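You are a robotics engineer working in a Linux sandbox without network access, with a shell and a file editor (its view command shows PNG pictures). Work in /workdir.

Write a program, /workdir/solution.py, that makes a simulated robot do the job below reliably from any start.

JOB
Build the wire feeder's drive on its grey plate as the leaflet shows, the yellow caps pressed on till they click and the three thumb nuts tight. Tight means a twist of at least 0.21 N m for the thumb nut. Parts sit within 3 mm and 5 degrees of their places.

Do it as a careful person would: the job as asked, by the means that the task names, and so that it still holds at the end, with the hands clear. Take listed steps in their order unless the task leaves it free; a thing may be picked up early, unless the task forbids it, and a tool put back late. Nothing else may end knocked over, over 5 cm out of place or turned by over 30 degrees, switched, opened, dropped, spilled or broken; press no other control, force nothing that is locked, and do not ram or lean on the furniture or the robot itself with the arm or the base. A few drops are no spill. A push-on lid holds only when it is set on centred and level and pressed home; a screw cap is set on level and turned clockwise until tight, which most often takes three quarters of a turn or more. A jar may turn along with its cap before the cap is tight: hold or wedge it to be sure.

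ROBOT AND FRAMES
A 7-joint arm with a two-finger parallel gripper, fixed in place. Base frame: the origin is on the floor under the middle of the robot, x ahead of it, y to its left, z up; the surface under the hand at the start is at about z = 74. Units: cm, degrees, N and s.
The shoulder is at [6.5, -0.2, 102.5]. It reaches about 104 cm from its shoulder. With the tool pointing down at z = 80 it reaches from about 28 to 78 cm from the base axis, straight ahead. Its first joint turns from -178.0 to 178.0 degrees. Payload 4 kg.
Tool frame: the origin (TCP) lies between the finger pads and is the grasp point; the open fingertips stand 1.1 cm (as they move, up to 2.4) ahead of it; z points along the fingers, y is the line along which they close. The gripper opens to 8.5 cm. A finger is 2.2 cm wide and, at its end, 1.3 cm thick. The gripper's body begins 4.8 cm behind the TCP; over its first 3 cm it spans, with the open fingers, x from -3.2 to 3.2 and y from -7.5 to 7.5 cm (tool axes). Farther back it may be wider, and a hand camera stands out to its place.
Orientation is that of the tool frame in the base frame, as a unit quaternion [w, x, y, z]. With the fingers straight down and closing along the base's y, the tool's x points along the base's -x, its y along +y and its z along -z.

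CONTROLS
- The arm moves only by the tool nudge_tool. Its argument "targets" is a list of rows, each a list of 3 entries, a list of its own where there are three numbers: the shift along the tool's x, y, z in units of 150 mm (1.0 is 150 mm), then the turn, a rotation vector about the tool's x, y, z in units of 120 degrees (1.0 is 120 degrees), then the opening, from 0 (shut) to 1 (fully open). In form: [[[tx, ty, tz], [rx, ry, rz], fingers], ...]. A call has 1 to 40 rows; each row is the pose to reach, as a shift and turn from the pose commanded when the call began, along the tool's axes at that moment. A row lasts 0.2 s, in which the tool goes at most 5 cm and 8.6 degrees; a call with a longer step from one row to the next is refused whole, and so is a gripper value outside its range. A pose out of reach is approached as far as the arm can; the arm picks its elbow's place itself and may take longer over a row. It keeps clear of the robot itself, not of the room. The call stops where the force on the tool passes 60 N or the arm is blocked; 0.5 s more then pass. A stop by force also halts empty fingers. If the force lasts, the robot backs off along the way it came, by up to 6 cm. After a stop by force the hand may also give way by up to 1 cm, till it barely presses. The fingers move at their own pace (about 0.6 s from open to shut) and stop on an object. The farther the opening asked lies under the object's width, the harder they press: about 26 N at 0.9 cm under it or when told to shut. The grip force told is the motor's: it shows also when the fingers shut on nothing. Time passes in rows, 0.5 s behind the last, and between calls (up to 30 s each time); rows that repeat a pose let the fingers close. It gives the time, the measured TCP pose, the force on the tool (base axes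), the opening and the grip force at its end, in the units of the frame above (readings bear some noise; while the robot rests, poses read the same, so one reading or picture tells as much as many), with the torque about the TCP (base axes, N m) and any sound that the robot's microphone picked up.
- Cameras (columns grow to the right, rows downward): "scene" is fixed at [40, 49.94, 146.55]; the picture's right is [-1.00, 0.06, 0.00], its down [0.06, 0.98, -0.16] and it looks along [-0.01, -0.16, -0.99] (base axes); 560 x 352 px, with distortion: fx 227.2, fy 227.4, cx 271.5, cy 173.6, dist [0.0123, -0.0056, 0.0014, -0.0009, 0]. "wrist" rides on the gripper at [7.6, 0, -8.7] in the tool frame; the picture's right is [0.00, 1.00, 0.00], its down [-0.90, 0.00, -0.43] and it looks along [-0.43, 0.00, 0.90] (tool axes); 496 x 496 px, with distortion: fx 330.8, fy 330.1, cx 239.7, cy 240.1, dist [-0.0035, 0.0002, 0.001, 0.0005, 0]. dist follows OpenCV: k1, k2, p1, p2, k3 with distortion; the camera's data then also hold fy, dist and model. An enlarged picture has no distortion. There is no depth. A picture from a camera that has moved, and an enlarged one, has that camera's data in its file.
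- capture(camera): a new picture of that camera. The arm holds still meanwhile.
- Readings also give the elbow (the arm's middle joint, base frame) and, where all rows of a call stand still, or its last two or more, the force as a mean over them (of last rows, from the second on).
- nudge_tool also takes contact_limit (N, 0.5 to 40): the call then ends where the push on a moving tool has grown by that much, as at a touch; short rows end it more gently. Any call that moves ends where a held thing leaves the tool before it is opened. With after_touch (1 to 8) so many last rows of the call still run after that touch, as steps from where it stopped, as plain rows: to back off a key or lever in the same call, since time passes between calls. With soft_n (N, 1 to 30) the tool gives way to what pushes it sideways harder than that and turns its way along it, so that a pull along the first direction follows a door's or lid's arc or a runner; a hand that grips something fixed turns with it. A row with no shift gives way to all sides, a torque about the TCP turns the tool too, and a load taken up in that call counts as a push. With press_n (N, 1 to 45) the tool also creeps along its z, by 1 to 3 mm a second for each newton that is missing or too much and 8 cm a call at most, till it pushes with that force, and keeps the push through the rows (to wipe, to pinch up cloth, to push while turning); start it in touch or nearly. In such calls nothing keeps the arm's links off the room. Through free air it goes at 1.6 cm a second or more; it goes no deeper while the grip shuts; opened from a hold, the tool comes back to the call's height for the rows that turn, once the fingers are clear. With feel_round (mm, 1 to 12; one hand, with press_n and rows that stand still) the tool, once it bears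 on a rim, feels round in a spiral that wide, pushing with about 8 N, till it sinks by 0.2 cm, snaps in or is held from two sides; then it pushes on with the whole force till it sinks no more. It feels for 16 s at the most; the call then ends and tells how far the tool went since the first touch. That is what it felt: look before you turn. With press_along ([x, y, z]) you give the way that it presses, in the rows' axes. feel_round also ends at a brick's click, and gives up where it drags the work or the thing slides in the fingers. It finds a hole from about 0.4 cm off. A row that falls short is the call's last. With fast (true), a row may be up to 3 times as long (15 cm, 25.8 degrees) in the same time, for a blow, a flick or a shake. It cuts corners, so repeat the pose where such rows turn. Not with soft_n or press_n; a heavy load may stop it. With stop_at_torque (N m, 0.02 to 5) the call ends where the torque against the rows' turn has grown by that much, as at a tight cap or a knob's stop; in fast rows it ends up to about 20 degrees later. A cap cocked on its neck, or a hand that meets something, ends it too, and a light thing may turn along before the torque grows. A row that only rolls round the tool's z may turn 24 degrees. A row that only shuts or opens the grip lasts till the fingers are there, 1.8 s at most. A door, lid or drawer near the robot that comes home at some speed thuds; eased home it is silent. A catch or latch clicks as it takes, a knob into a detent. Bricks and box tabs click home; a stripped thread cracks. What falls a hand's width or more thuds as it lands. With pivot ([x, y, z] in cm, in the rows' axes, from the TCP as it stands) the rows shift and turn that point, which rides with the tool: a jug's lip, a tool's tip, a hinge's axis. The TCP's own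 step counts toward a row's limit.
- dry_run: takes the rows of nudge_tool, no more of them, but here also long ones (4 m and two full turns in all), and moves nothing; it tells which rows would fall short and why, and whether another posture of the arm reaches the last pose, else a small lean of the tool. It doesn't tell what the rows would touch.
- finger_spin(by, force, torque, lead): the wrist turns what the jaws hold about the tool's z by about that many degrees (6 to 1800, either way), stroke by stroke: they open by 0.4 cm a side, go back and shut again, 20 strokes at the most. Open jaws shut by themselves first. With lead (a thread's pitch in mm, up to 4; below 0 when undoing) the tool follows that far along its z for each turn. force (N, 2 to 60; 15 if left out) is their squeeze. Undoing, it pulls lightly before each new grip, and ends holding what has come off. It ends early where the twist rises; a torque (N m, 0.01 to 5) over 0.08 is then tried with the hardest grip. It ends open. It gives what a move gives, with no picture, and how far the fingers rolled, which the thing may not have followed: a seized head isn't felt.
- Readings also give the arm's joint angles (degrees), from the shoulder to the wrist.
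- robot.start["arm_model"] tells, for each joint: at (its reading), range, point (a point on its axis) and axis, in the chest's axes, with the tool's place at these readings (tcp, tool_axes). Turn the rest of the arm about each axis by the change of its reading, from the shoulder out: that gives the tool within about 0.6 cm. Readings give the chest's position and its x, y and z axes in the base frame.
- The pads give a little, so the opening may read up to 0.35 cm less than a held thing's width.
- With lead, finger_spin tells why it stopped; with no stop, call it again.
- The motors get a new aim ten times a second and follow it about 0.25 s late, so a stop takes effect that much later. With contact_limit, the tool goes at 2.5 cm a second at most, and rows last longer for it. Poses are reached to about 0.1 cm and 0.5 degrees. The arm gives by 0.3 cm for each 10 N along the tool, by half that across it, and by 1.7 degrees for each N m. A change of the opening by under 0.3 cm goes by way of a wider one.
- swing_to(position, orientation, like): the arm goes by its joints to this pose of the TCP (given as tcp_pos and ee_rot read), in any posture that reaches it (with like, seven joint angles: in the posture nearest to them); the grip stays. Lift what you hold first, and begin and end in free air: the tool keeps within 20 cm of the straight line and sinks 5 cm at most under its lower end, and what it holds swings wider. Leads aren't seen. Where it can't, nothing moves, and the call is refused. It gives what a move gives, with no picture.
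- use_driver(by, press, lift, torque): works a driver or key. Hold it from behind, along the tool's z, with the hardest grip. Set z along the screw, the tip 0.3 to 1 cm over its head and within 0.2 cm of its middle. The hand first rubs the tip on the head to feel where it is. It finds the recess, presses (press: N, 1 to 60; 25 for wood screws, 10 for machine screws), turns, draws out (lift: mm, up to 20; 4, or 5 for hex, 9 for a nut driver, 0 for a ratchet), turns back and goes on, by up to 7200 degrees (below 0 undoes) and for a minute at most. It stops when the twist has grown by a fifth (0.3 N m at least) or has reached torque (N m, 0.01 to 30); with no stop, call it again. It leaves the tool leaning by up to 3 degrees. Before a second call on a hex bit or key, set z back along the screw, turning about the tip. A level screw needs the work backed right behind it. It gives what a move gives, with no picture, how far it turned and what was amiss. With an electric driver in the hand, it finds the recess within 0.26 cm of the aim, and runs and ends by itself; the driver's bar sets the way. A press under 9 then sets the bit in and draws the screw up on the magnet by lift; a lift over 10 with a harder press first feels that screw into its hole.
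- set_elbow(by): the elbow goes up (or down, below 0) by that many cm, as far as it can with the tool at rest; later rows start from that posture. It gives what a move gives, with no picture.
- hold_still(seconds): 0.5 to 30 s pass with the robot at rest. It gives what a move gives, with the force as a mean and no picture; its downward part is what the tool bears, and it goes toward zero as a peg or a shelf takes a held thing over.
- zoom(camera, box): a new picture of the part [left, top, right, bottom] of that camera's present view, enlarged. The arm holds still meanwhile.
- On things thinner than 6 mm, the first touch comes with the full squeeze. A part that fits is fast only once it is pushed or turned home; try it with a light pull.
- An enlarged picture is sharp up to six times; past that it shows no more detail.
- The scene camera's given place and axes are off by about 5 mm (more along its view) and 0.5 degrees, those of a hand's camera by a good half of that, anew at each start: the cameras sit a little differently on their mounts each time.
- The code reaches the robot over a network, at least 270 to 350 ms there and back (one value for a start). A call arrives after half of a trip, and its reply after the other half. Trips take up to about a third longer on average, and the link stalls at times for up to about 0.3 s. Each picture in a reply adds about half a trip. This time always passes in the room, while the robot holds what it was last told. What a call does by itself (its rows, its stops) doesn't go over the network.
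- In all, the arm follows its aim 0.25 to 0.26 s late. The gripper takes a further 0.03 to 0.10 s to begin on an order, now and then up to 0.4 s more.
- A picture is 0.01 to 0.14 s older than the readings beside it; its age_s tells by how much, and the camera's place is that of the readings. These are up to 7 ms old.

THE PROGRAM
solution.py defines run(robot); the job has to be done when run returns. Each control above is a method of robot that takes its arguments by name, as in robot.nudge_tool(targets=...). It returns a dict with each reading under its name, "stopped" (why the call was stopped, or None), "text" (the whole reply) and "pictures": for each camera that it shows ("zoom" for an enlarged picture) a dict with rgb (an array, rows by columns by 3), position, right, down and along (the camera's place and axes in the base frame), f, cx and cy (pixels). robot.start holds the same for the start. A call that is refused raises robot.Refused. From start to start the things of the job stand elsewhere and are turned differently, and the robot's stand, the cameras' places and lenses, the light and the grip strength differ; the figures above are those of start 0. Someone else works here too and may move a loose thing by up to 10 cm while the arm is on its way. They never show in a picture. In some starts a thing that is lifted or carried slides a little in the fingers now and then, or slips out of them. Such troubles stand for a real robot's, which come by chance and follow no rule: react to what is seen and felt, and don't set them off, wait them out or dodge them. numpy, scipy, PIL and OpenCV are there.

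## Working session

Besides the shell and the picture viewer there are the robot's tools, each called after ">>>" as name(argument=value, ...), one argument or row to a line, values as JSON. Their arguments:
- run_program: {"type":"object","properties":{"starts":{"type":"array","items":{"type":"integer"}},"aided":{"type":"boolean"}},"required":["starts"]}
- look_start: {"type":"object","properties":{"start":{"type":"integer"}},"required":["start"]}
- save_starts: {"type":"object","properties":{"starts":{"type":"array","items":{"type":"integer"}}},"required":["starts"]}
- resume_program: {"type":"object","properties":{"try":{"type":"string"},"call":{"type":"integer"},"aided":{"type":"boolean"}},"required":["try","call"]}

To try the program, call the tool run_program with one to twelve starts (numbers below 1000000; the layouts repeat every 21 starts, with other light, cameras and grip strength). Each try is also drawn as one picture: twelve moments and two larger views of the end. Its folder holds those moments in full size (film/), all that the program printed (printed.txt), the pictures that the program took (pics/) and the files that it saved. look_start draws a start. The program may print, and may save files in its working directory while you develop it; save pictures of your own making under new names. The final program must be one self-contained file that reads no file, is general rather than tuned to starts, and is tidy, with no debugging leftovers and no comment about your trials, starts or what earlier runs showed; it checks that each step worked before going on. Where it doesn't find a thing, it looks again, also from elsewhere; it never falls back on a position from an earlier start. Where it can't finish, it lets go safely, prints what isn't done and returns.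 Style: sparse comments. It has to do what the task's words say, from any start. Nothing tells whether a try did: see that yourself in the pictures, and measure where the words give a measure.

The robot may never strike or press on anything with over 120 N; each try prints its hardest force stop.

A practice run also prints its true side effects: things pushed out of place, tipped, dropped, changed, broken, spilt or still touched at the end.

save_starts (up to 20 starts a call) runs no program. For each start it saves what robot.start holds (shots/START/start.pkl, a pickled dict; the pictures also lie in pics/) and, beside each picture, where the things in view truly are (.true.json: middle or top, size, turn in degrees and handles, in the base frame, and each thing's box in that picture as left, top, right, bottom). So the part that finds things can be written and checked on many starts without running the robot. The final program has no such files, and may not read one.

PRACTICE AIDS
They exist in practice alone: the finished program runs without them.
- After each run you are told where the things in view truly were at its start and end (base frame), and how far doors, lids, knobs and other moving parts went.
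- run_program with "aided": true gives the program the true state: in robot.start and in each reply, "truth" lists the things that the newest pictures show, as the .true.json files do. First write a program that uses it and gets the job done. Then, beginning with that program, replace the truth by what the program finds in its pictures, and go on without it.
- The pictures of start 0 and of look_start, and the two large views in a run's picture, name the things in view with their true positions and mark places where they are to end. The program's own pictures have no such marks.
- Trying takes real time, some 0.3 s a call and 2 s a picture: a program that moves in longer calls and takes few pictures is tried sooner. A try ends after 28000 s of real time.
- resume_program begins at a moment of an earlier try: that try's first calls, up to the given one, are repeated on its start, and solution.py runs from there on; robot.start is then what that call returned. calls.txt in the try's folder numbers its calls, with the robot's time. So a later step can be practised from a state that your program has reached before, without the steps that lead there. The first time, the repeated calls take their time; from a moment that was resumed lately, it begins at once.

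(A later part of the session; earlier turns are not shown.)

>>> run_program(
  starts=[22,23,24,25,26,27,28,29,31,34,35,38],
  aided=true,
)

```text
start 22: the program ran to its end; ended at 1288 s after 647 calls; force stops 0; side effects: fd press0 on the floor; picture: runs/023_start22/film.png
truly, at the start (base frame, cm): brass pinion middle [32.0, 61.3, 75.3], turned -55.0 degrees; drive gear middle [23.2, 74.8, 75.0], turned -12.0 degrees; grooved drive roll middle [24.3, 31.6, 75.0], turned 129.0 degrees; drive gear middle [13.7, 62.4, 75.0], turned 142.0 degrees; grooved drive roll middle [17.7, 50.5, 75.0], turned 38.0 degrees; inlet guide middle [32.6, 71.6, 76.0], turned -13.0 degrees; centre guide middle [-5.8, 64.0, 76.0], turned 141.0 degrees; outlet guide middle [24.2, 55.4, 76.0], turned -12.0 degrees; pressure arm middle [50.0, 16.2, 76.5], turned -65.0 degrees; pressure roll middle [30.3, 28.0, 75.0], turned 113.0 degrees; tension lever middle [75.7, 8.0, 75.1], turned -39.0 degrees; pressure arm middle [63.0, 11.6, 76.5], turned -172.0 degrees; pressure roll middle [47.0, 6.0, 75.0], turned 153.0 degrees; tension lever middle [60.3, 30.4, 75.1], turned 75.0 degrees; pivot bridge middle [72.6, 22.0, 74.5], turned -18.0 degrees; retaining cap middle [72.7, 32.8, 74.8], turned 33.0 degrees
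truly, at the end (base frame, cm): brass pinion middle [32.6, 34.8, 82.3], turned -27.0 degrees; drive gear middle [36.5, 33.0, 82.0], turned -7.0 degrees; grooved drive roll middle [30.9, 38.6, 84.0], turned -167.0 degrees; drive gear middle [30.9, 38.6, 82.0], turned 164.0 degrees; grooved drive roll middle [36.6, 32.9, 84.0], turned 93.0 degrees; inlet guide middle [29.4, 43.1, 83.0], turned -45.0 degrees; centre guide middle [35.2, 37.2, 83.0], turned 135.0 degrees; outlet guide middle [41.1, 31.4, 83.0], turned -45.0 degrees; pressure arm middle [34.1, 43.9, 83.5], turned -45.0 degrees; tension lever middle [75.7, 8.0, 75.1], turned -39.0 degrees; pressure arm middle [41.8, 36.3, 83.5], turned -45.0 degrees; pressure roll middle [33.6, 41.5, 84.0], turned -178.0 degrees; tension lever middle [60.3, 30.4, 75.1], turned 75.0 degrees; pivot bridge middle [39.5, 41.6, 83.3], turned 135.0 degrees; retaining cap middle [72.7, 32.8, 74.8], turned 33.0 degrees; retaining cap middle [36.0, 20.0, 74.8], turned 131.0 degrees
Stopped: no pressure roll was found. Not fitted: pressure roll, cap, cap, lever, lever, nut, nut, nut.

start 23: the program ran to its end; ended at 2625 s after 1082 calls; force stops 0; side effects: none; picture: runs/023_start23/film.png
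truly, at the start (base frame, cm): brass pinion middle [46.6, 57.0, 75.3], turned 148.0 degrees; drive gear middle [32.1, 30.8, 75.0], turned -119.0 degrees; grooved drive roll middle [23.9, 69.1, 75.0], turned -15.0 degrees; drive gear middle [35.2, 68.7, 75.0], turned -76.0 degrees; grooved drive roll middle [26.7, 52.9, 75.0], turned 14.0 degrees; inlet guide middle [15.5, 50.7, 76.0], turned 40.0 degrees; centre guide middle [8.0, 71.2, 76.0], turned 0.0 degrees; outlet guide middle [32.3, 56.8, 76.0], turned 1.0 degrees; pressure arm middle [49.0, 18.0, 76.5], turned 41.0 degrees; pressure roll middle [75.7, 20.3, 75.0], turned -62.0 degrees; tension lever middle [59.1, 26.7, 75.1], turned 60.0 degrees; pressure arm middle [59.2, 12.7, 76.5], turned -9.0 degrees; pressure roll middle [39.4, 21.6, 75.0], turned -83.0 degrees; tension lever middle [77.6, 6.2, 75.1], turned -117.0 degrees; pivot bridge middle [70.8, 35.4, 74.5], turned -81.0 degrees; retaining cap middle [70.6, 24.3, 74.8], turned 5.0 degrees
truly, at the end (base frame, cm): brass pinion middle [39.7, 34.7, 82.3], turned -137.0 degrees; drive gear middle [37.9, 38.6, 82.0], turned -30.0 degrees; grooved drive roll middle [43.6, 32.9, 84.0], turned 45.0 degrees; drive gear middle [43.6, 32.9, 82.0], turned 17.0 degrees; grooved drive roll middle [37.9, 38.6, 84.0], turned -102.0 degrees; inlet guide middle [36.4, 43.1, 83.0], turned -45.0 degrees; centre guide middle [42.3, 37.2, 83.0], turned 135.0 degrees; outlet guide middle [48.2, 31.3, 83.0], turned -44.0 degrees; pressure arm middle [41.3, 43.8, 83.5], turned -45.0 degrees; pressure roll middle [46.3, 35.7, 84.0], turned 32.0 degrees; tension lever middle [40.7, 48.3, 82.1], turned -44.0 degrees; pressure arm middle [48.8, 36.2, 83.5], turned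 -45.0 degrees; pressure roll middle [40.8, 41.3, 84.0], turned -68.0 degrees; tension lever middle [53.3, 35.8, 82.1], turned -45.0 degrees; pivot bridge middle [46.6, 41.6, 83.3], turned 135.0 degrees; retaining cap middle [46.4, 35.7, 85.8], turned 28.0 degrees
The drive is built: all parts are seated, both caps have clicked and the three nuts are tight.

start 24: the program ran to its end; ended at 2325 s after 1231 calls; force stops 0; side effects: fd cap0 on the floor; picture: runs/023_start24/film.png
truly, at the start (base frame, cm): brass pinion middle [45.3, 8.7, 75.3], turned -6.0 degrees; drive gear middle [33.6, 45.8, 75.0], turned -158.0 degrees; grooved drive roll middle [35.0, 27.1, 75.0], turned 135.0 degrees; drive gear middle [22.5, 34.0, 75.0], turned -142.0 degrees; grooved drive roll middle [37.0, 18.6, 75.0], turned -12.0 degrees; inlet guide middle [43.1, 42.1, 76.0], turned 34.0 degrees; centre guide middle [21.8, 49.6, 76.0], turned -158.0 degrees; outlet guide middle [38.8, 34.6, 76.0], turned -81.0 degrees; pressure arm middle [65.9, -2.9, 76.5], turned -124.0 degrees; pressure roll middle [82.2, 1.7, 75.0], turned 142.0 degrees; tension lever middle [75.4, 11.1, 75.1], turned 176.0 degrees; pressure arm middle [78.5, -7.2, 76.5], turned 109.0 degrees; pressure roll middle [51.0, -4.9, 75.0], turned -142.0 degrees; tension lever middle [61.9, 25.0, 75.1], turned 19.0 degrees; pivot bridge middle [92.7, -10.9, 74.5], turned 143.0 degrees; retaining cap middle [45.6, 1.9, 74.8], turned 130.0 degrees
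truly, at the end (base frame, cm): brass pinion middle [50.3, 10.0, 82.3], turned -85.0 degrees; drive gear middle [54.2, 8.3, 82.0], turned 127.0 degrees; grooved drive roll middle [54.2, 8.3, 84.0], turned 40.0 degrees; drive gear middle [48.5, 13.9, 82.0], turned 139.0 degrees; grooved drive roll middle [48.5, 13.9, 84.0], turned -23.0 degrees; inlet guide middle [47.0, 18.4, 83.0], turned -45.0 degrees; centre guide middle [52.8, 12.5, 83.0], turned 135.0 degrees; outlet guide middle [58.8, 6.6, 83.0], turned -45.0 degrees; pressure arm middle [51.9, 19.1, 83.5], turned -45.0 degrees; pressure roll middle [56.9, 11.0, 84.0], turned -129.0 degrees; tension lever middle [75.4, 11.1, 75.1], turned 176.0 degrees; pressure arm middle [59.4, 11.6, 83.5], turned -45.0 degrees; pressure roll middle [51.3, 16.7, 84.0], turned 35.0 degrees; tension lever middle [61.9, 25.0, 75.1], turned 19.0 degrees; pivot bridge middle [57.2, 16.9, 83.4], turned 135.0 degrees; retaining cap middle [51.3, 16.7, 85.8], turned 39.0 degrees
Stopped: no cap was found. Not fitted: cap, lever, lever, nut, nut, nut.

start 25: the program ran to its end; ended at 2376 s after 901 calls; force stops 0; side effects: none; picture: runs/023_start25/film.png
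truly, at the start (base frame, cm): brass pinion middle [28.7, 55.0, 75.3], turned -11.0 degrees; drive gear middle [14.5, 76.6, 75.0], turned 129.0 degrees; grooved drive roll middle [34.5, 59.2, 75.0], turned -68.0 degrees; drive gear middle [26.8, 66.7, 75.0], turned 176.0 degrees; grooved drive roll middle [10.6, 56.7, 75.0], turned -27.0 degrees; inlet guide middle [27.0, 33.4, 76.0], turned -21.0 degrees; centre guide middle [29.5, 76.7, 76.0], turned -69.0 degrees; outlet guide middle [3.2, 68.8, 76.0], turned -17.0 degrees; pressure arm middle [53.7, 8.9, 76.5], turned 57.0 degrees; pressure roll middle [49.8, 17.5, 75.0], turned 14.0 degrees; tension lever middle [64.4, 31.9, 75.1], turned 36.0 degrees; pressure arm middle [32.5, 25.1, 76.5], turned -39.0 degrees; pressure roll middle [62.5, 4.6, 75.0], turned 33.0 degrees; tension lever middle [66.5, -5.1, 75.1], turned 122.0 degrees; pivot bridge middle [66.5, 18.2, 74.5], turned 128.0 degrees; retaining cap middle [82.1, 23.6, 74.8], turned -4.0 degrees
truly, at the end (base frame, cm): brass pinion middle [36.1, 31.2, 82.3], turned 129.0 degrees; drive gear middle [40.0, 29.5, 82.0], turned 23.0 degrees; grooved drive roll middle [34.4, 35.1, 84.0], turned 3.0 degrees; drive gear middle [34.4, 35.1, 82.0], turned -141.0 degrees; grooved drive roll middle [40.0, 29.5, 84.0], turned 165.0 degrees; inlet guide middle [32.9, 39.6, 83.0], turned -45.0 degrees; centre guide middle [38.7, 33.7, 83.0], turned 137.0 degrees; outlet guide middle [44.6, 27.7, 83.0], turned -45.0 degrees; pressure arm middle [37.7, 40.3, 83.5], turned -45.0 degrees; pressure roll middle [37.1, 37.9, 84.0], turned 45.0 degrees; tension lever middle [37.2, 44.7, 82.1], turned -45.0 degrees; pressure arm middle [45.2, 32.7, 83.5], turned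 -45.0 degrees; pressure roll middle [42.8, 32.2, 84.0], turned 79.0 degrees; tension lever middle [49.7, 32.2, 82.1], turned -45.0 degrees; pivot bridge middle [43.1, 38.1, 83.4], turned 135.0 degrees; retaining cap middle [42.8, 32.2, 85.8], turned 65.0 degrees
Stopped: the nut doesn't get tight. Not fitted: nut, nut, nut.

start 26: the program ran to its end; ended at 1776 s after 931 calls; force stops 0; side effects: fd cap1 on the floor; picture: runs/023_start26/film.png
truly, at the start (base frame, cm): brass pinion middle [32.5, 48.7, 75.3], turned -141.0 degrees; drive gear middle [16.3, 57.2, 75.0], turned 26.0 degrees; grooved drive roll middle [23.0, 48.1, 75.0], turned -112.0 degrees; drive gear middle [6.3, 56.0, 75.0], turned -57.0 degrees; grooved drive roll middle [44.8, 64.8, 75.0], turned 174.0 degrees; inlet guide middle [65.3, 38.1, 76.0], turned -107.0 degrees; centre guide middle [47.2, 71.6, 76.0], turned -63.0 degrees; outlet guide middle [29.1, 43.5, 76.0], turned 109.0 degrees; pressure arm middle [36.9, 24.5, 76.5], turned -10.0 degrees; pressure roll middle [63.3, 7.8, 75.0], turned -50.0 degrees; tension lever middle [85.3, 27.9, 75.1], turned 144.0 degrees; pressure arm middle [69.5, 27.7, 76.5], turned 132.0 degrees; pressure roll middle [73.4, -1.5, 75.0], turned -65.0 degrees; tension lever middle [59.6, 17.8, 75.1], turned -132.0 degrees; pivot bridge middle [73.8, 8.9, 74.5], turned 97.0 degrees; retaining cap middle [76.1, 17.8, 74.8], turned -45.0 degrees
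truly, at the end (base frame, cm): brass pinion middle [43.2, 31.2, 82.3], turned -60.0 degrees; drive gear middle [41.5, 35.1, 82.0], turned -72.0 degrees; grooved drive roll middle [41.5, 35.1, 84.0], turned 127.0 degrees; drive gear middle [47.1, 29.5, 82.0], turned -171.0 degrees; grooved drive roll middle [47.2, 29.4, 84.0], turned 64.0 degrees; inlet guide middle [39.9, 39.5, 83.0], turned -45.0 degrees; centre guide middle [45.7, 33.7, 83.0], turned 135.0 degrees; outlet guide middle [51.7, 27.8, 83.0], turned -45.0 degrees; pressure arm middle [44.8, 40.3, 83.5], turned -45.0 degrees; pressure roll middle [44.3, 37.8, 84.0], turned -24.0 degrees; tension lever middle [85.3, 27.9, 75.1], turned 144.0 degrees; pressure arm middle [52.3, 32.7, 83.5], turned -45.0 degrees; pressure roll middle [49.9, 32.2, 84.0], turned -21.0 degrees; tension lever middle [59.6, 17.8, 75.1], turned -132.0 degrees; pivot bridge middle [50.2, 38.2, 83.4], turned -45.0 degrees; retaining cap middle [44.3, 37.9, 85.8], turned -15.0 degrees
Stopped: no cap was found. Not fitted: cap, lever, lever, nut, nut, nut.

start 27: the program ran to its end; ended at 2079 s after 897 calls; force stops 0; side effects: none; picture: runs/023_start27/film.png
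truly, at the start (base frame, cm): brass pinion middle [32.1, 32.4, 75.3], turned -60.0 degrees; drive gear middle [9.5, 75.5, 75.0], turned 124.0 degrees; grooved drive roll middle [47.6, 52.4, 75.0], turned 173.0 degrees; drive gear middle [15.2, 51.9, 75.0], turned -61.0 degrees; grooved drive roll middle [21.9, 70.5, 75.0], turned 103.0 degrees; inlet guide middle [33.1, 63.4, 76.0], turned -140.0 degrees; centre guide middle [21.0, 58.0, 76.0], turned 115.0 degrees; outlet guide middle [-2.2, 66.4, 76.0], turned 119.0 degrees; pressure arm middle [49.1, 26.0, 76.5], turned 88.0 degrees; pressure roll middle [83.9, 21.4, 75.0], turned -77.0 degrees; tension lever middle [62.7, 28.1, 75.1], turned 65.0 degrees; pressure arm middle [58.3, 17.8, 76.5], turned 142.0 degrees; pressure roll middle [75.2, 7.8, 75.0], turned -178.0 degrees; tension lever middle [70.1, 19.2, 75.1], turned -104.0 degrees; pivot bridge middle [67.7, 42.1, 74.5], turned -116.0 degrees; retaining cap middle [74.4, 48.0, 74.8], turned -71.0 degrees
truly, at the end (base frame, cm): brass pinion middle [36.2, 38.3, 82.3], turned -10.0 degrees; drive gear middle [40.1, 36.5, 82.0], turned 174.0 degrees; grooved drive roll middle [34.4, 42.2, 84.0], turned 68.0 degrees; drive gear middle [34.4, 42.2, 82.0], turned -25.0 degrees; grooved drive roll middle [40.0, 36.5, 84.0], turned -22.0 degrees; inlet guide middle [32.9, 46.6, 83.0], turned -45.0 degrees; centre guide middle [38.7, 40.8, 83.0], turned 135.0 degrees; outlet guide middle [44.6, 34.9, 83.0], turned -45.0 degrees; pressure arm middle [37.7, 47.4, 83.5], turned -45.0 degrees; pressure roll middle [42.9, 39.3, 84.0], turned -1.0 degrees; tension lever middle [37.3, 51.7, 82.1], turned -46.0 degrees; pressure arm middle [45.3, 39.8, 83.5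], turned -44.0 degrees; pressure roll middle [37.2, 45.0, 84.0], turned -133.0 degrees; tension lever middle [49.6, 39.4, 82.1], turned -43.0 degrees; pivot bridge middle [43.1, 45.2, 83.3], turned -46.0 degrees; retaining cap middle [42.9, 39.3, 85.8], turned 73.0 degrees
The drive is built: all parts are seated, both caps have clicked and the three nuts are tight.

start 28: the program ran to its end; ended at 2922 s after 1108 calls; force stops 0; side effects: none; picture: runs/023_start28/film.png
truly, at the start (base frame, cm): brass pinion middle [41.2, 52.6, 75.3], turned -155.0 degrees; drive gear middle [3.8, 80.0, 75.0], turned -5.0 degrees; grooved drive roll middle [27.7, 87.6, 75.0], turned -170.0 degrees; drive gear middle [0.6, 58.8, 75.0], turned 167.0 degrees; grooved drive roll middle [8.1, 47.9, 75.0], turned 31.0 degrees; inlet guide middle [29.8, 24.1, 76.0], turned -167.0 degrees; centre guide middle [-6.5, 71.0, 76.0], turned -81.0 degrees; outlet guide middle [15.8, 67.5, 76.0], turned -68.0 degrees; pressure arm middle [44.4, 20.7, 76.5], turned -34.0 degrees; pressure roll middle [23.5, 34.5, 75.0], turned -161.0 degrees; tension lever middle [59.3, 34.4, 75.1], turned -54.0 degrees; pressure arm middle [79.1, 14.5, 76.5], turned -17.0 degrees; pressure roll middle [56.4, 21.0, 75.0], turned -180.0 degrees; tension lever middle [60.4, 9.9, 75.1], turned -129.0 degrees; pivot bridge middle [51.6, 38.2, 74.5], turned 176.0 degrees; retaining cap middle [55.6, 42.3, 74.8], turned -175.0 degrees
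truly, at the end (base frame, cm): brass pinion middle [29.1, 38.3, 82.3], turned -64.0 degrees; drive gear middle [33.0, 36.6, 82.0], turned 60.0 degrees; grooved drive roll middle [33.0, 36.5, 84.0], turned 35.0 degrees; drive gear middle [27.3, 42.2, 82.0], turned -169.0 degrees; grooved drive roll middle [27.3, 42.2, 84.0], turned -99.0 degrees; inlet guide middle [25.8, 46.6, 83.0], turned -46.0 degrees; centre guide middle [31.6, 40.8, 83.0], turned 135.0 degrees; outlet guide middle [37.6, 34.9, 83.0], turned -45.0 degrees; pressure arm middle [30.6, 47.4, 83.5], turned -45.0 degrees; pressure roll middle [30.1, 44.9, 84.0], turned -40.0 degrees; tension lever middle [59.3, 34.4, 75.1], turned -54.0 degrees; pressure arm middle [38.4, 39.8, 83.5], turned -43.0 degrees; pressure roll middle [36.0, 39.2, 84.0], turned -163.0 degrees; tension lever middle [60.4, 9.9, 75.1], turned -129.0 degrees; pivot bridge middle [36.0, 45.1, 83.3], turned 135.0 degrees; retaining cap middle [30.1, 45.0, 85.8], turned -160.0 degrees
Stopped: the cap didn't go on. Not fitted: cap, lever, lever, nut, nut, nut.

start 29: the program ran to its end; ended at 2735 s after 1063 calls; force stops 0; side effects: none; picture: runs/023_start29/film.png
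truly, at the start (base frame, cm): brass pinion middle [35.1, 38.8, 75.3], turned -176.0 degrees; drive gear middle [37.1, 24.5, 75.0], turned -133.0 degrees; grooved drive roll middle [58.5, 47.8, 75.0], turned -86.0 degrees; drive gear middle [44.1, 34.1, 75.0], turned 55.0 degrees; grooved drive roll middle [39.3, 46.1, 75.0], turned -125.0 degrees; inlet guide middle [34.0, 0.4, 76.0], turned -111.0 degrees; centre guide middle [57.0, 19.2, 76.0], turned 105.0 degrees; outlet guide middle [35.3, 13.7, 76.0], turned 46.0 degrees; pressure arm middle [43.9, -22.7, 76.5], turned 139.0 degrees; pressure roll middle [54.5, -19.9, 75.0], turned -118.0 degrees; tension lever middle [64.9, 2.5, 75.1], turned -163.0 degrees; pressure arm middle [43.7, -35.0, 76.5], turned 167.0 degrees; pressure roll middle [69.9, -31.3, 75.0], turned -127.0 degrees; tension lever middle [67.9, -42.9, 75.1], turned -63.0 degrees; pivot bridge middle [63.3, -9.9, 74.5], turned -33.0 degrees; retaining cap middle [55.3, -13.7, 74.8], turned 97.0 degrees
truly, at the end (base frame, cm): brass pinion middle [42.7, 1.5, 82.3], turned -151.0 degrees; drive gear middle [44.2, -2.5, 82.0], turned 120.0 degrees; grooved drive roll middle [44.2, -2.5, 84.0], turned -103.0 degrees; drive gear middle [44.2, 5.5, 82.0], turned 85.0 degrees; grooved drive roll middle [44.2, 5.5, 84.0], turned -90.0 degrees; inlet guide middle [46.2, 9.7, 83.0], turned -90.0 degrees; centre guide middle [46.2, 1.5, 83.0], turned -90.0 degrees; outlet guide middle [46.2, -6.9, 83.0], turned -90.0 degrees; pressure arm middle [50.1, 6.9, 83.5], turned -90.0 degrees; pressure roll middle [48.0, 5.5, 84.0], turned -45.0 degrees; tension lever middle [53.0, 10.3, 82.1], turned -90.0 degrees; pressure arm middle [50.2, -3.8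, 83.5], turned -90.0 degrees; pressure roll middle [48.1, -2.4, 84.0], turned 12.0 degrees; tension lever middle [52.9, -7.3, 82.1], turned -90.0 degrees; pivot bridge middle [52.4, 1.5, 83.3], turned 90.0 degrees; retaining cap middle [48.1, 5.5, 85.8], turned 151.0 degrees
The drive is built: all parts are seated, both caps have clicked and the three nuts are tight.

start 31: the program ran to its end; ended at 2248 s after 920 calls; force stops 0; side effects: none; picture: runs/023_start31/film.png
truly, at the start (base frame, cm): brass pinion middle [70.8, 4.0, 75.3], turned 102.0 degrees; drive gear middle [65.0, 19.8, 75.0], turned -94.0 degrees; grooved drive roll middle [63.0, 32.1, 75.0], turned 58.0 degrees; drive gear middle [46.9, 36.4, 75.0], turned 1.0 degrees; grooved drive roll middle [55.8, 18.5, 75.0], turned 125.0 degrees; inlet guide middle [65.9, 39.0, 76.0], turned 83.0 degrees; centre guide middle [60.2, 44.0, 76.0], turned 96.0 degrees; outlet guide middle [46.8, 13.9, 76.0], turned 131.0 degrees; pressure arm middle [53.5, -23.3, 76.5], turned -103.0 degrees; pressure roll middle [56.1, -14.1, 75.0], turned 97.0 degrees; tension lever middle [47.8, -0.3, 75.1], turned 179.0 degrees; pressure arm middle [61.3, -36.9, 76.5], turned 7.0 degrees; pressure roll middle [74.1, -6.1, 75.0], turned 22.0 degrees; tension lever middle [46.2, -21.3, 75.1], turned -177.0 degrees; pivot bridge middle [71.2, -13.5, 74.5], turned 33.0 degrees; retaining cap middle [68.6, -20.8, 74.8], turned 10.0 degrees
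truly, at the end (base frame, cm): brass pinion middle [52.6, 1.5, 82.3], turned 177.0 degrees; drive gear middle [54.2, 5.5, 82.0], turned -68.0 degrees; grooved drive roll middle [54.1, -2.5, 84.0], turned -67.0 degrees; drive gear middle [54.2, -2.5, 82.0], turned 94.0 degrees; grooved drive roll middle [54.1, 5.5, 84.0], turned -15.0 degrees; inlet guide middle [56.2, 9.7, 83.0], turned -90.0 degrees; centre guide middle [56.2, 1.5, 83.0], turned 91.0 degrees; outlet guide middle [56.2, -6.9, 83.0], turned -90.0 degrees; pressure arm middle [60.1, 6.9, 83.5], turned -90.0 degrees; pressure roll middle [58.1, 5.6, 84.0], turned 172.0 degrees; tension lever middle [63.0, 10.3, 82.1], turned -90.0 degrees; pressure arm middle [60.2, -3.9, 83.5], turned -90.0 degrees; pressure roll middle [58.1, -2.5, 84.0], turned 22.0 degrees; tension lever middle [63.0, -7.3, 82.1], turned -90.0 degrees; pivot bridge middle [62.4, 1.5, 83.3], turned 91.0 degrees; retaining cap middle [58.1, 5.5, 85.8], turned 30.0 degrees
The drive is built: all parts are seated, both caps have clicked and the three nuts are tight.

start 34: the program ran to its end; ended at 2812 s after 1145 calls; force stops 0; side effects: none; picture: runs/023_start34/film.png
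truly, at the start (base frame, cm): brass pinion middle [9.7, 55.6, 75.3], turned -7.0 degrees; drive gear middle [13.3, 76.5, 75.0], turned 117.0 degrees; grooved drive roll middle [26.0, 53.0, 75.0], turned -175.0 degrees; drive gear middle [7.8, 71.1, 75.0], turned -140.0 degrees; grooved drive roll middle [31.3, 59.8, 75.0], turned 165.0 degrees; inlet guide middle [18.8, 48.2, 76.0], turned 53.0 degrees; centre guide middle [53.4, 52.6, 76.0], turned 170.0 degrees; outlet guide middle [24.7, 69.1, 76.0], turned 29.0 degrees; pressure arm middle [46.1, 20.6, 76.5], turned 38.0 degrees; pressure roll middle [61.4, 15.7, 75.0], turned 88.0 degrees; tension lever middle [55.1, 28.6, 75.1], turned -37.0 degrees; pressure arm middle [67.9, 26.3, 76.5], turned -98.0 degrees; pressure roll middle [30.5, 36.6, 75.0], turned -95.0 degrees; tension lever middle [79.7, 7.2, 75.1], turned 125.0 degrees; pivot bridge middle [81.6, 24.7, 74.5], turned -51.0 degrees; retaining cap middle [67.5, 39.9, 74.8], turned -84.0 degrees
truly, at the end (base frame, cm): brass pinion middle [36.2, 38.3, 82.3], turned 87.0 degrees; drive gear middle [40.1, 36.5, 82.0], turned 136.0 degrees; grooved drive roll middle [34.4, 42.1, 84.0], turned -21.0 degrees; drive gear middle [34.4, 42.2, 82.0], turned -110.0 degrees; grooved drive roll middle [40.1, 36.6, 84.0], turned 25.0 degrees; inlet guide middle [32.9, 46.6, 83.0], turned -45.0 degrees; centre guide middle [38.7, 40.8, 83.0], turned -45.0 degrees; outlet guide middle [44.7, 34.9, 83.0], turned -45.0 degrees; pressure arm middle [37.7, 47.4, 83.5], turned -45.0 degrees; pressure roll middle [42.8, 39.2, 84.0], turned 119.0 degrees; tension lever middle [37.3, 51.8, 82.1], turned -45.0 degrees; pressure arm middle [45.3, 39.8, 83.5],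 turned -45.0 degrees; pressure roll middle [37.2, 45.0, 84.0], turned -84.0 degrees; tension lever middle [49.7, 39.3, 82.1], turned 135.0 degrees; pivot bridge middle [43.1, 45.1, 83.4], turned 135.0 degrees; retaining cap middle [42.8, 39.3, 85.8], turned -68.0 degrees
Stopped: the nut doesn't get tight. Not fitted: nut.

start 35: the program ran to its end; ended at 3119 s after 1432 calls; force stops 0; side effects: fd nut2 on the floor; picture: runs/023_start35/film.png
truly, at the start (base frame, cm): brass pinion middle [25.6, 62.7, 75.3], turned -48.0 degrees; drive gear middle [20.8, 70.3, 75.0], turned 104.0 degrees; grooved drive roll middle [16.6, 57.3, 75.0], turned 69.0 degrees; drive gear middle [16.1, 77.1, 75.0], turned 49.0 degrees; grooved drive roll middle [1.6, 66.9, 75.0], turned -176.0 degrees; inlet guide middle [35.7, 70.5, 76.0], turned 12.0 degrees; centre guide middle [10.5, 62.2, 76.0], turned -78.0 degrees; outlet guide middle [2.9, 77.0, 76.0], turned -32.0 degrees; pressure arm middle [26.4, 37.9, 76.5], turned -60.0 degrees; pressure roll middle [55.1, 14.9, 75.0], turned -43.0 degrees; tension lever middle [52.9, 26.8, 75.1], turned 28.0 degrees; pressure arm middle [68.6, 6.1, 76.5], turned -96.0 degrees; pressure roll middle [61.5, 17.7, 75.0], turned 116.0 degrees; tension lever middle [61.5, 33.6, 75.1], turned 59.0 degrees; pivot bridge middle [55.1, 40.7, 74.5], turned -15.0 degrees; retaining cap middle [47.7, 58.6, 74.8], turned -67.0 degrees
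truly, at the end (base frame, cm): brass pinion middle [32.7, 41.9, 82.3], turned -26.0 degrees; drive gear middle [30.9, 45.7, 82.0], turned 144.0 degrees; grooved drive roll middle [30.9, 45.7, 84.0], turned 134.0 degrees; drive gear middle [36.5, 40.0, 82.0], turned 67.0 degrees; grooved drive roll middle [36.6, 40.0, 84.0], turned -136.0 degrees; inlet guide middle [29.4, 50.1, 83.0], turned -45.0 degrees; centre guide middle [35.1, 44.3, 83.0], turned -45.0 degrees; outlet guide middle [41.1, 38.4, 83.0], turned -45.0 degrees; pressure arm middle [34.1, 50.9, 83.5], turned -45.0 degrees; pressure roll middle [33.6, 48.4, 84.0], turned -13.0 degrees; tension lever middle [33.7, 55.4, 82.1], turned -45.0 degrees; pressure arm middle [41.7, 43.3, 83.5], turned -45.0 degrees; pressure roll middle [39.3, 42.8, 84.0], turned 146.0 degrees; tension lever middle [46.2, 42.9, 82.1], turned 135.0 degrees; pivot bridge middle [39.5, 48.7, 83.3], turned 135.0 degrees; retaining cap middle [39.3, 42.8, 85.8], turned -94.0 degrees
Stopped: no nut was found. Not fitted: nut.

start 38: the program ran to its end; ended at 1101 s after 448 calls; force stops 0; side effects: none; picture: runs/023_start38/film.png
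truly, at the start (base frame, cm): brass pinion middle [44.2, 15.8, 75.3], turned -54.0 degrees; drive gear middle [53.1, 36.5, 75.0], turned 75.0 degrees; grooved drive roll middle [75.9, 13.6, 75.0], turned 105.0 degrees; drive gear middle [61.8, 37.9, 75.0], turned 131.0 degrees; grooved drive roll middle [49.3, 54.4, 75.0], turned 174.0 degrees; inlet guide middle [58.9, 26.4, 76.0], turned -66.0 degrees; centre guide middle [46.3, 29.2, 76.0], turned 137.0 degrees; outlet guide middle [75.7, 28.6, 76.0], turned 116.0 degrees; pressure arm middle [51.8, -8.4, 76.5], turned -83.0 degrees; pressure roll middle [46.9, 2.5, 75.0], turned -2.0 degrees; tension lever middle [81.3, -15.7, 75.1], turned 68.0 degrees; pressure arm middle [50.2, -29.1, 76.5], turned 86.0 degrees; pressure roll middle [67.2, -11.2, 75.0], turned -8.0 degrees; tension lever middle [74.6, -40.0, 75.1], turned 65.0 degrees; pivot bridge middle [64.5, -35.4, 74.5], turned -152.0 degrees; retaining cap middle [61.3, -24.0, 74.8], turned -89.0 degrees
truly, at the end (base frame, cm): brass pinion middle [52.7, 11.5, 82.3], turned 0.0 degrees; drive gear middle [54.1, 15.5, 82.0], turned 98.0 degrees; grooved drive roll middle [54.2, 15.5, 84.0], turned 125.0 degrees; drive gear middle [54.1, 7.5, 82.0], turned 173.0 degrees; grooved drive roll middle [54.2, 7.5, 84.0], turned -141.0 degrees; inlet guide middle [56.2, 19.7, 83.0], turned -90.0 degrees; centre guide middle [56.2, 11.5, 83.0], turned -90.0 degrees; outlet guide middle [56.2, 3.1, 83.0], turned -90.0 degrees; pressure arm middle [60.2, 16.9, 83.5], turned -90.0 degrees; pressure roll middle [58.0, 15.5, 84.0], turned -166.0 degrees; tension lever middle [81.3, -15.7, 75.1], turned 68.0 degrees; pressure arm middle [60.1, 6.2, 83.5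], turned -90.0 degrees; pressure roll middle [58.0, 7.5, 84.0], turned 7.0 degrees; tension lever middle [74.6, -40.0, 75.1], turned 65.0 degrees; pivot bridge middle [62.5, 11.6, 83.4], turned -90.0 degrees; retaining cap middle [59.9, 4.0, 81.9], turned -80.0 degrees
Stopped: the cap can't be grasped where it lies. Not fitted: cap, lever, lever, nut, nut, nut.
```

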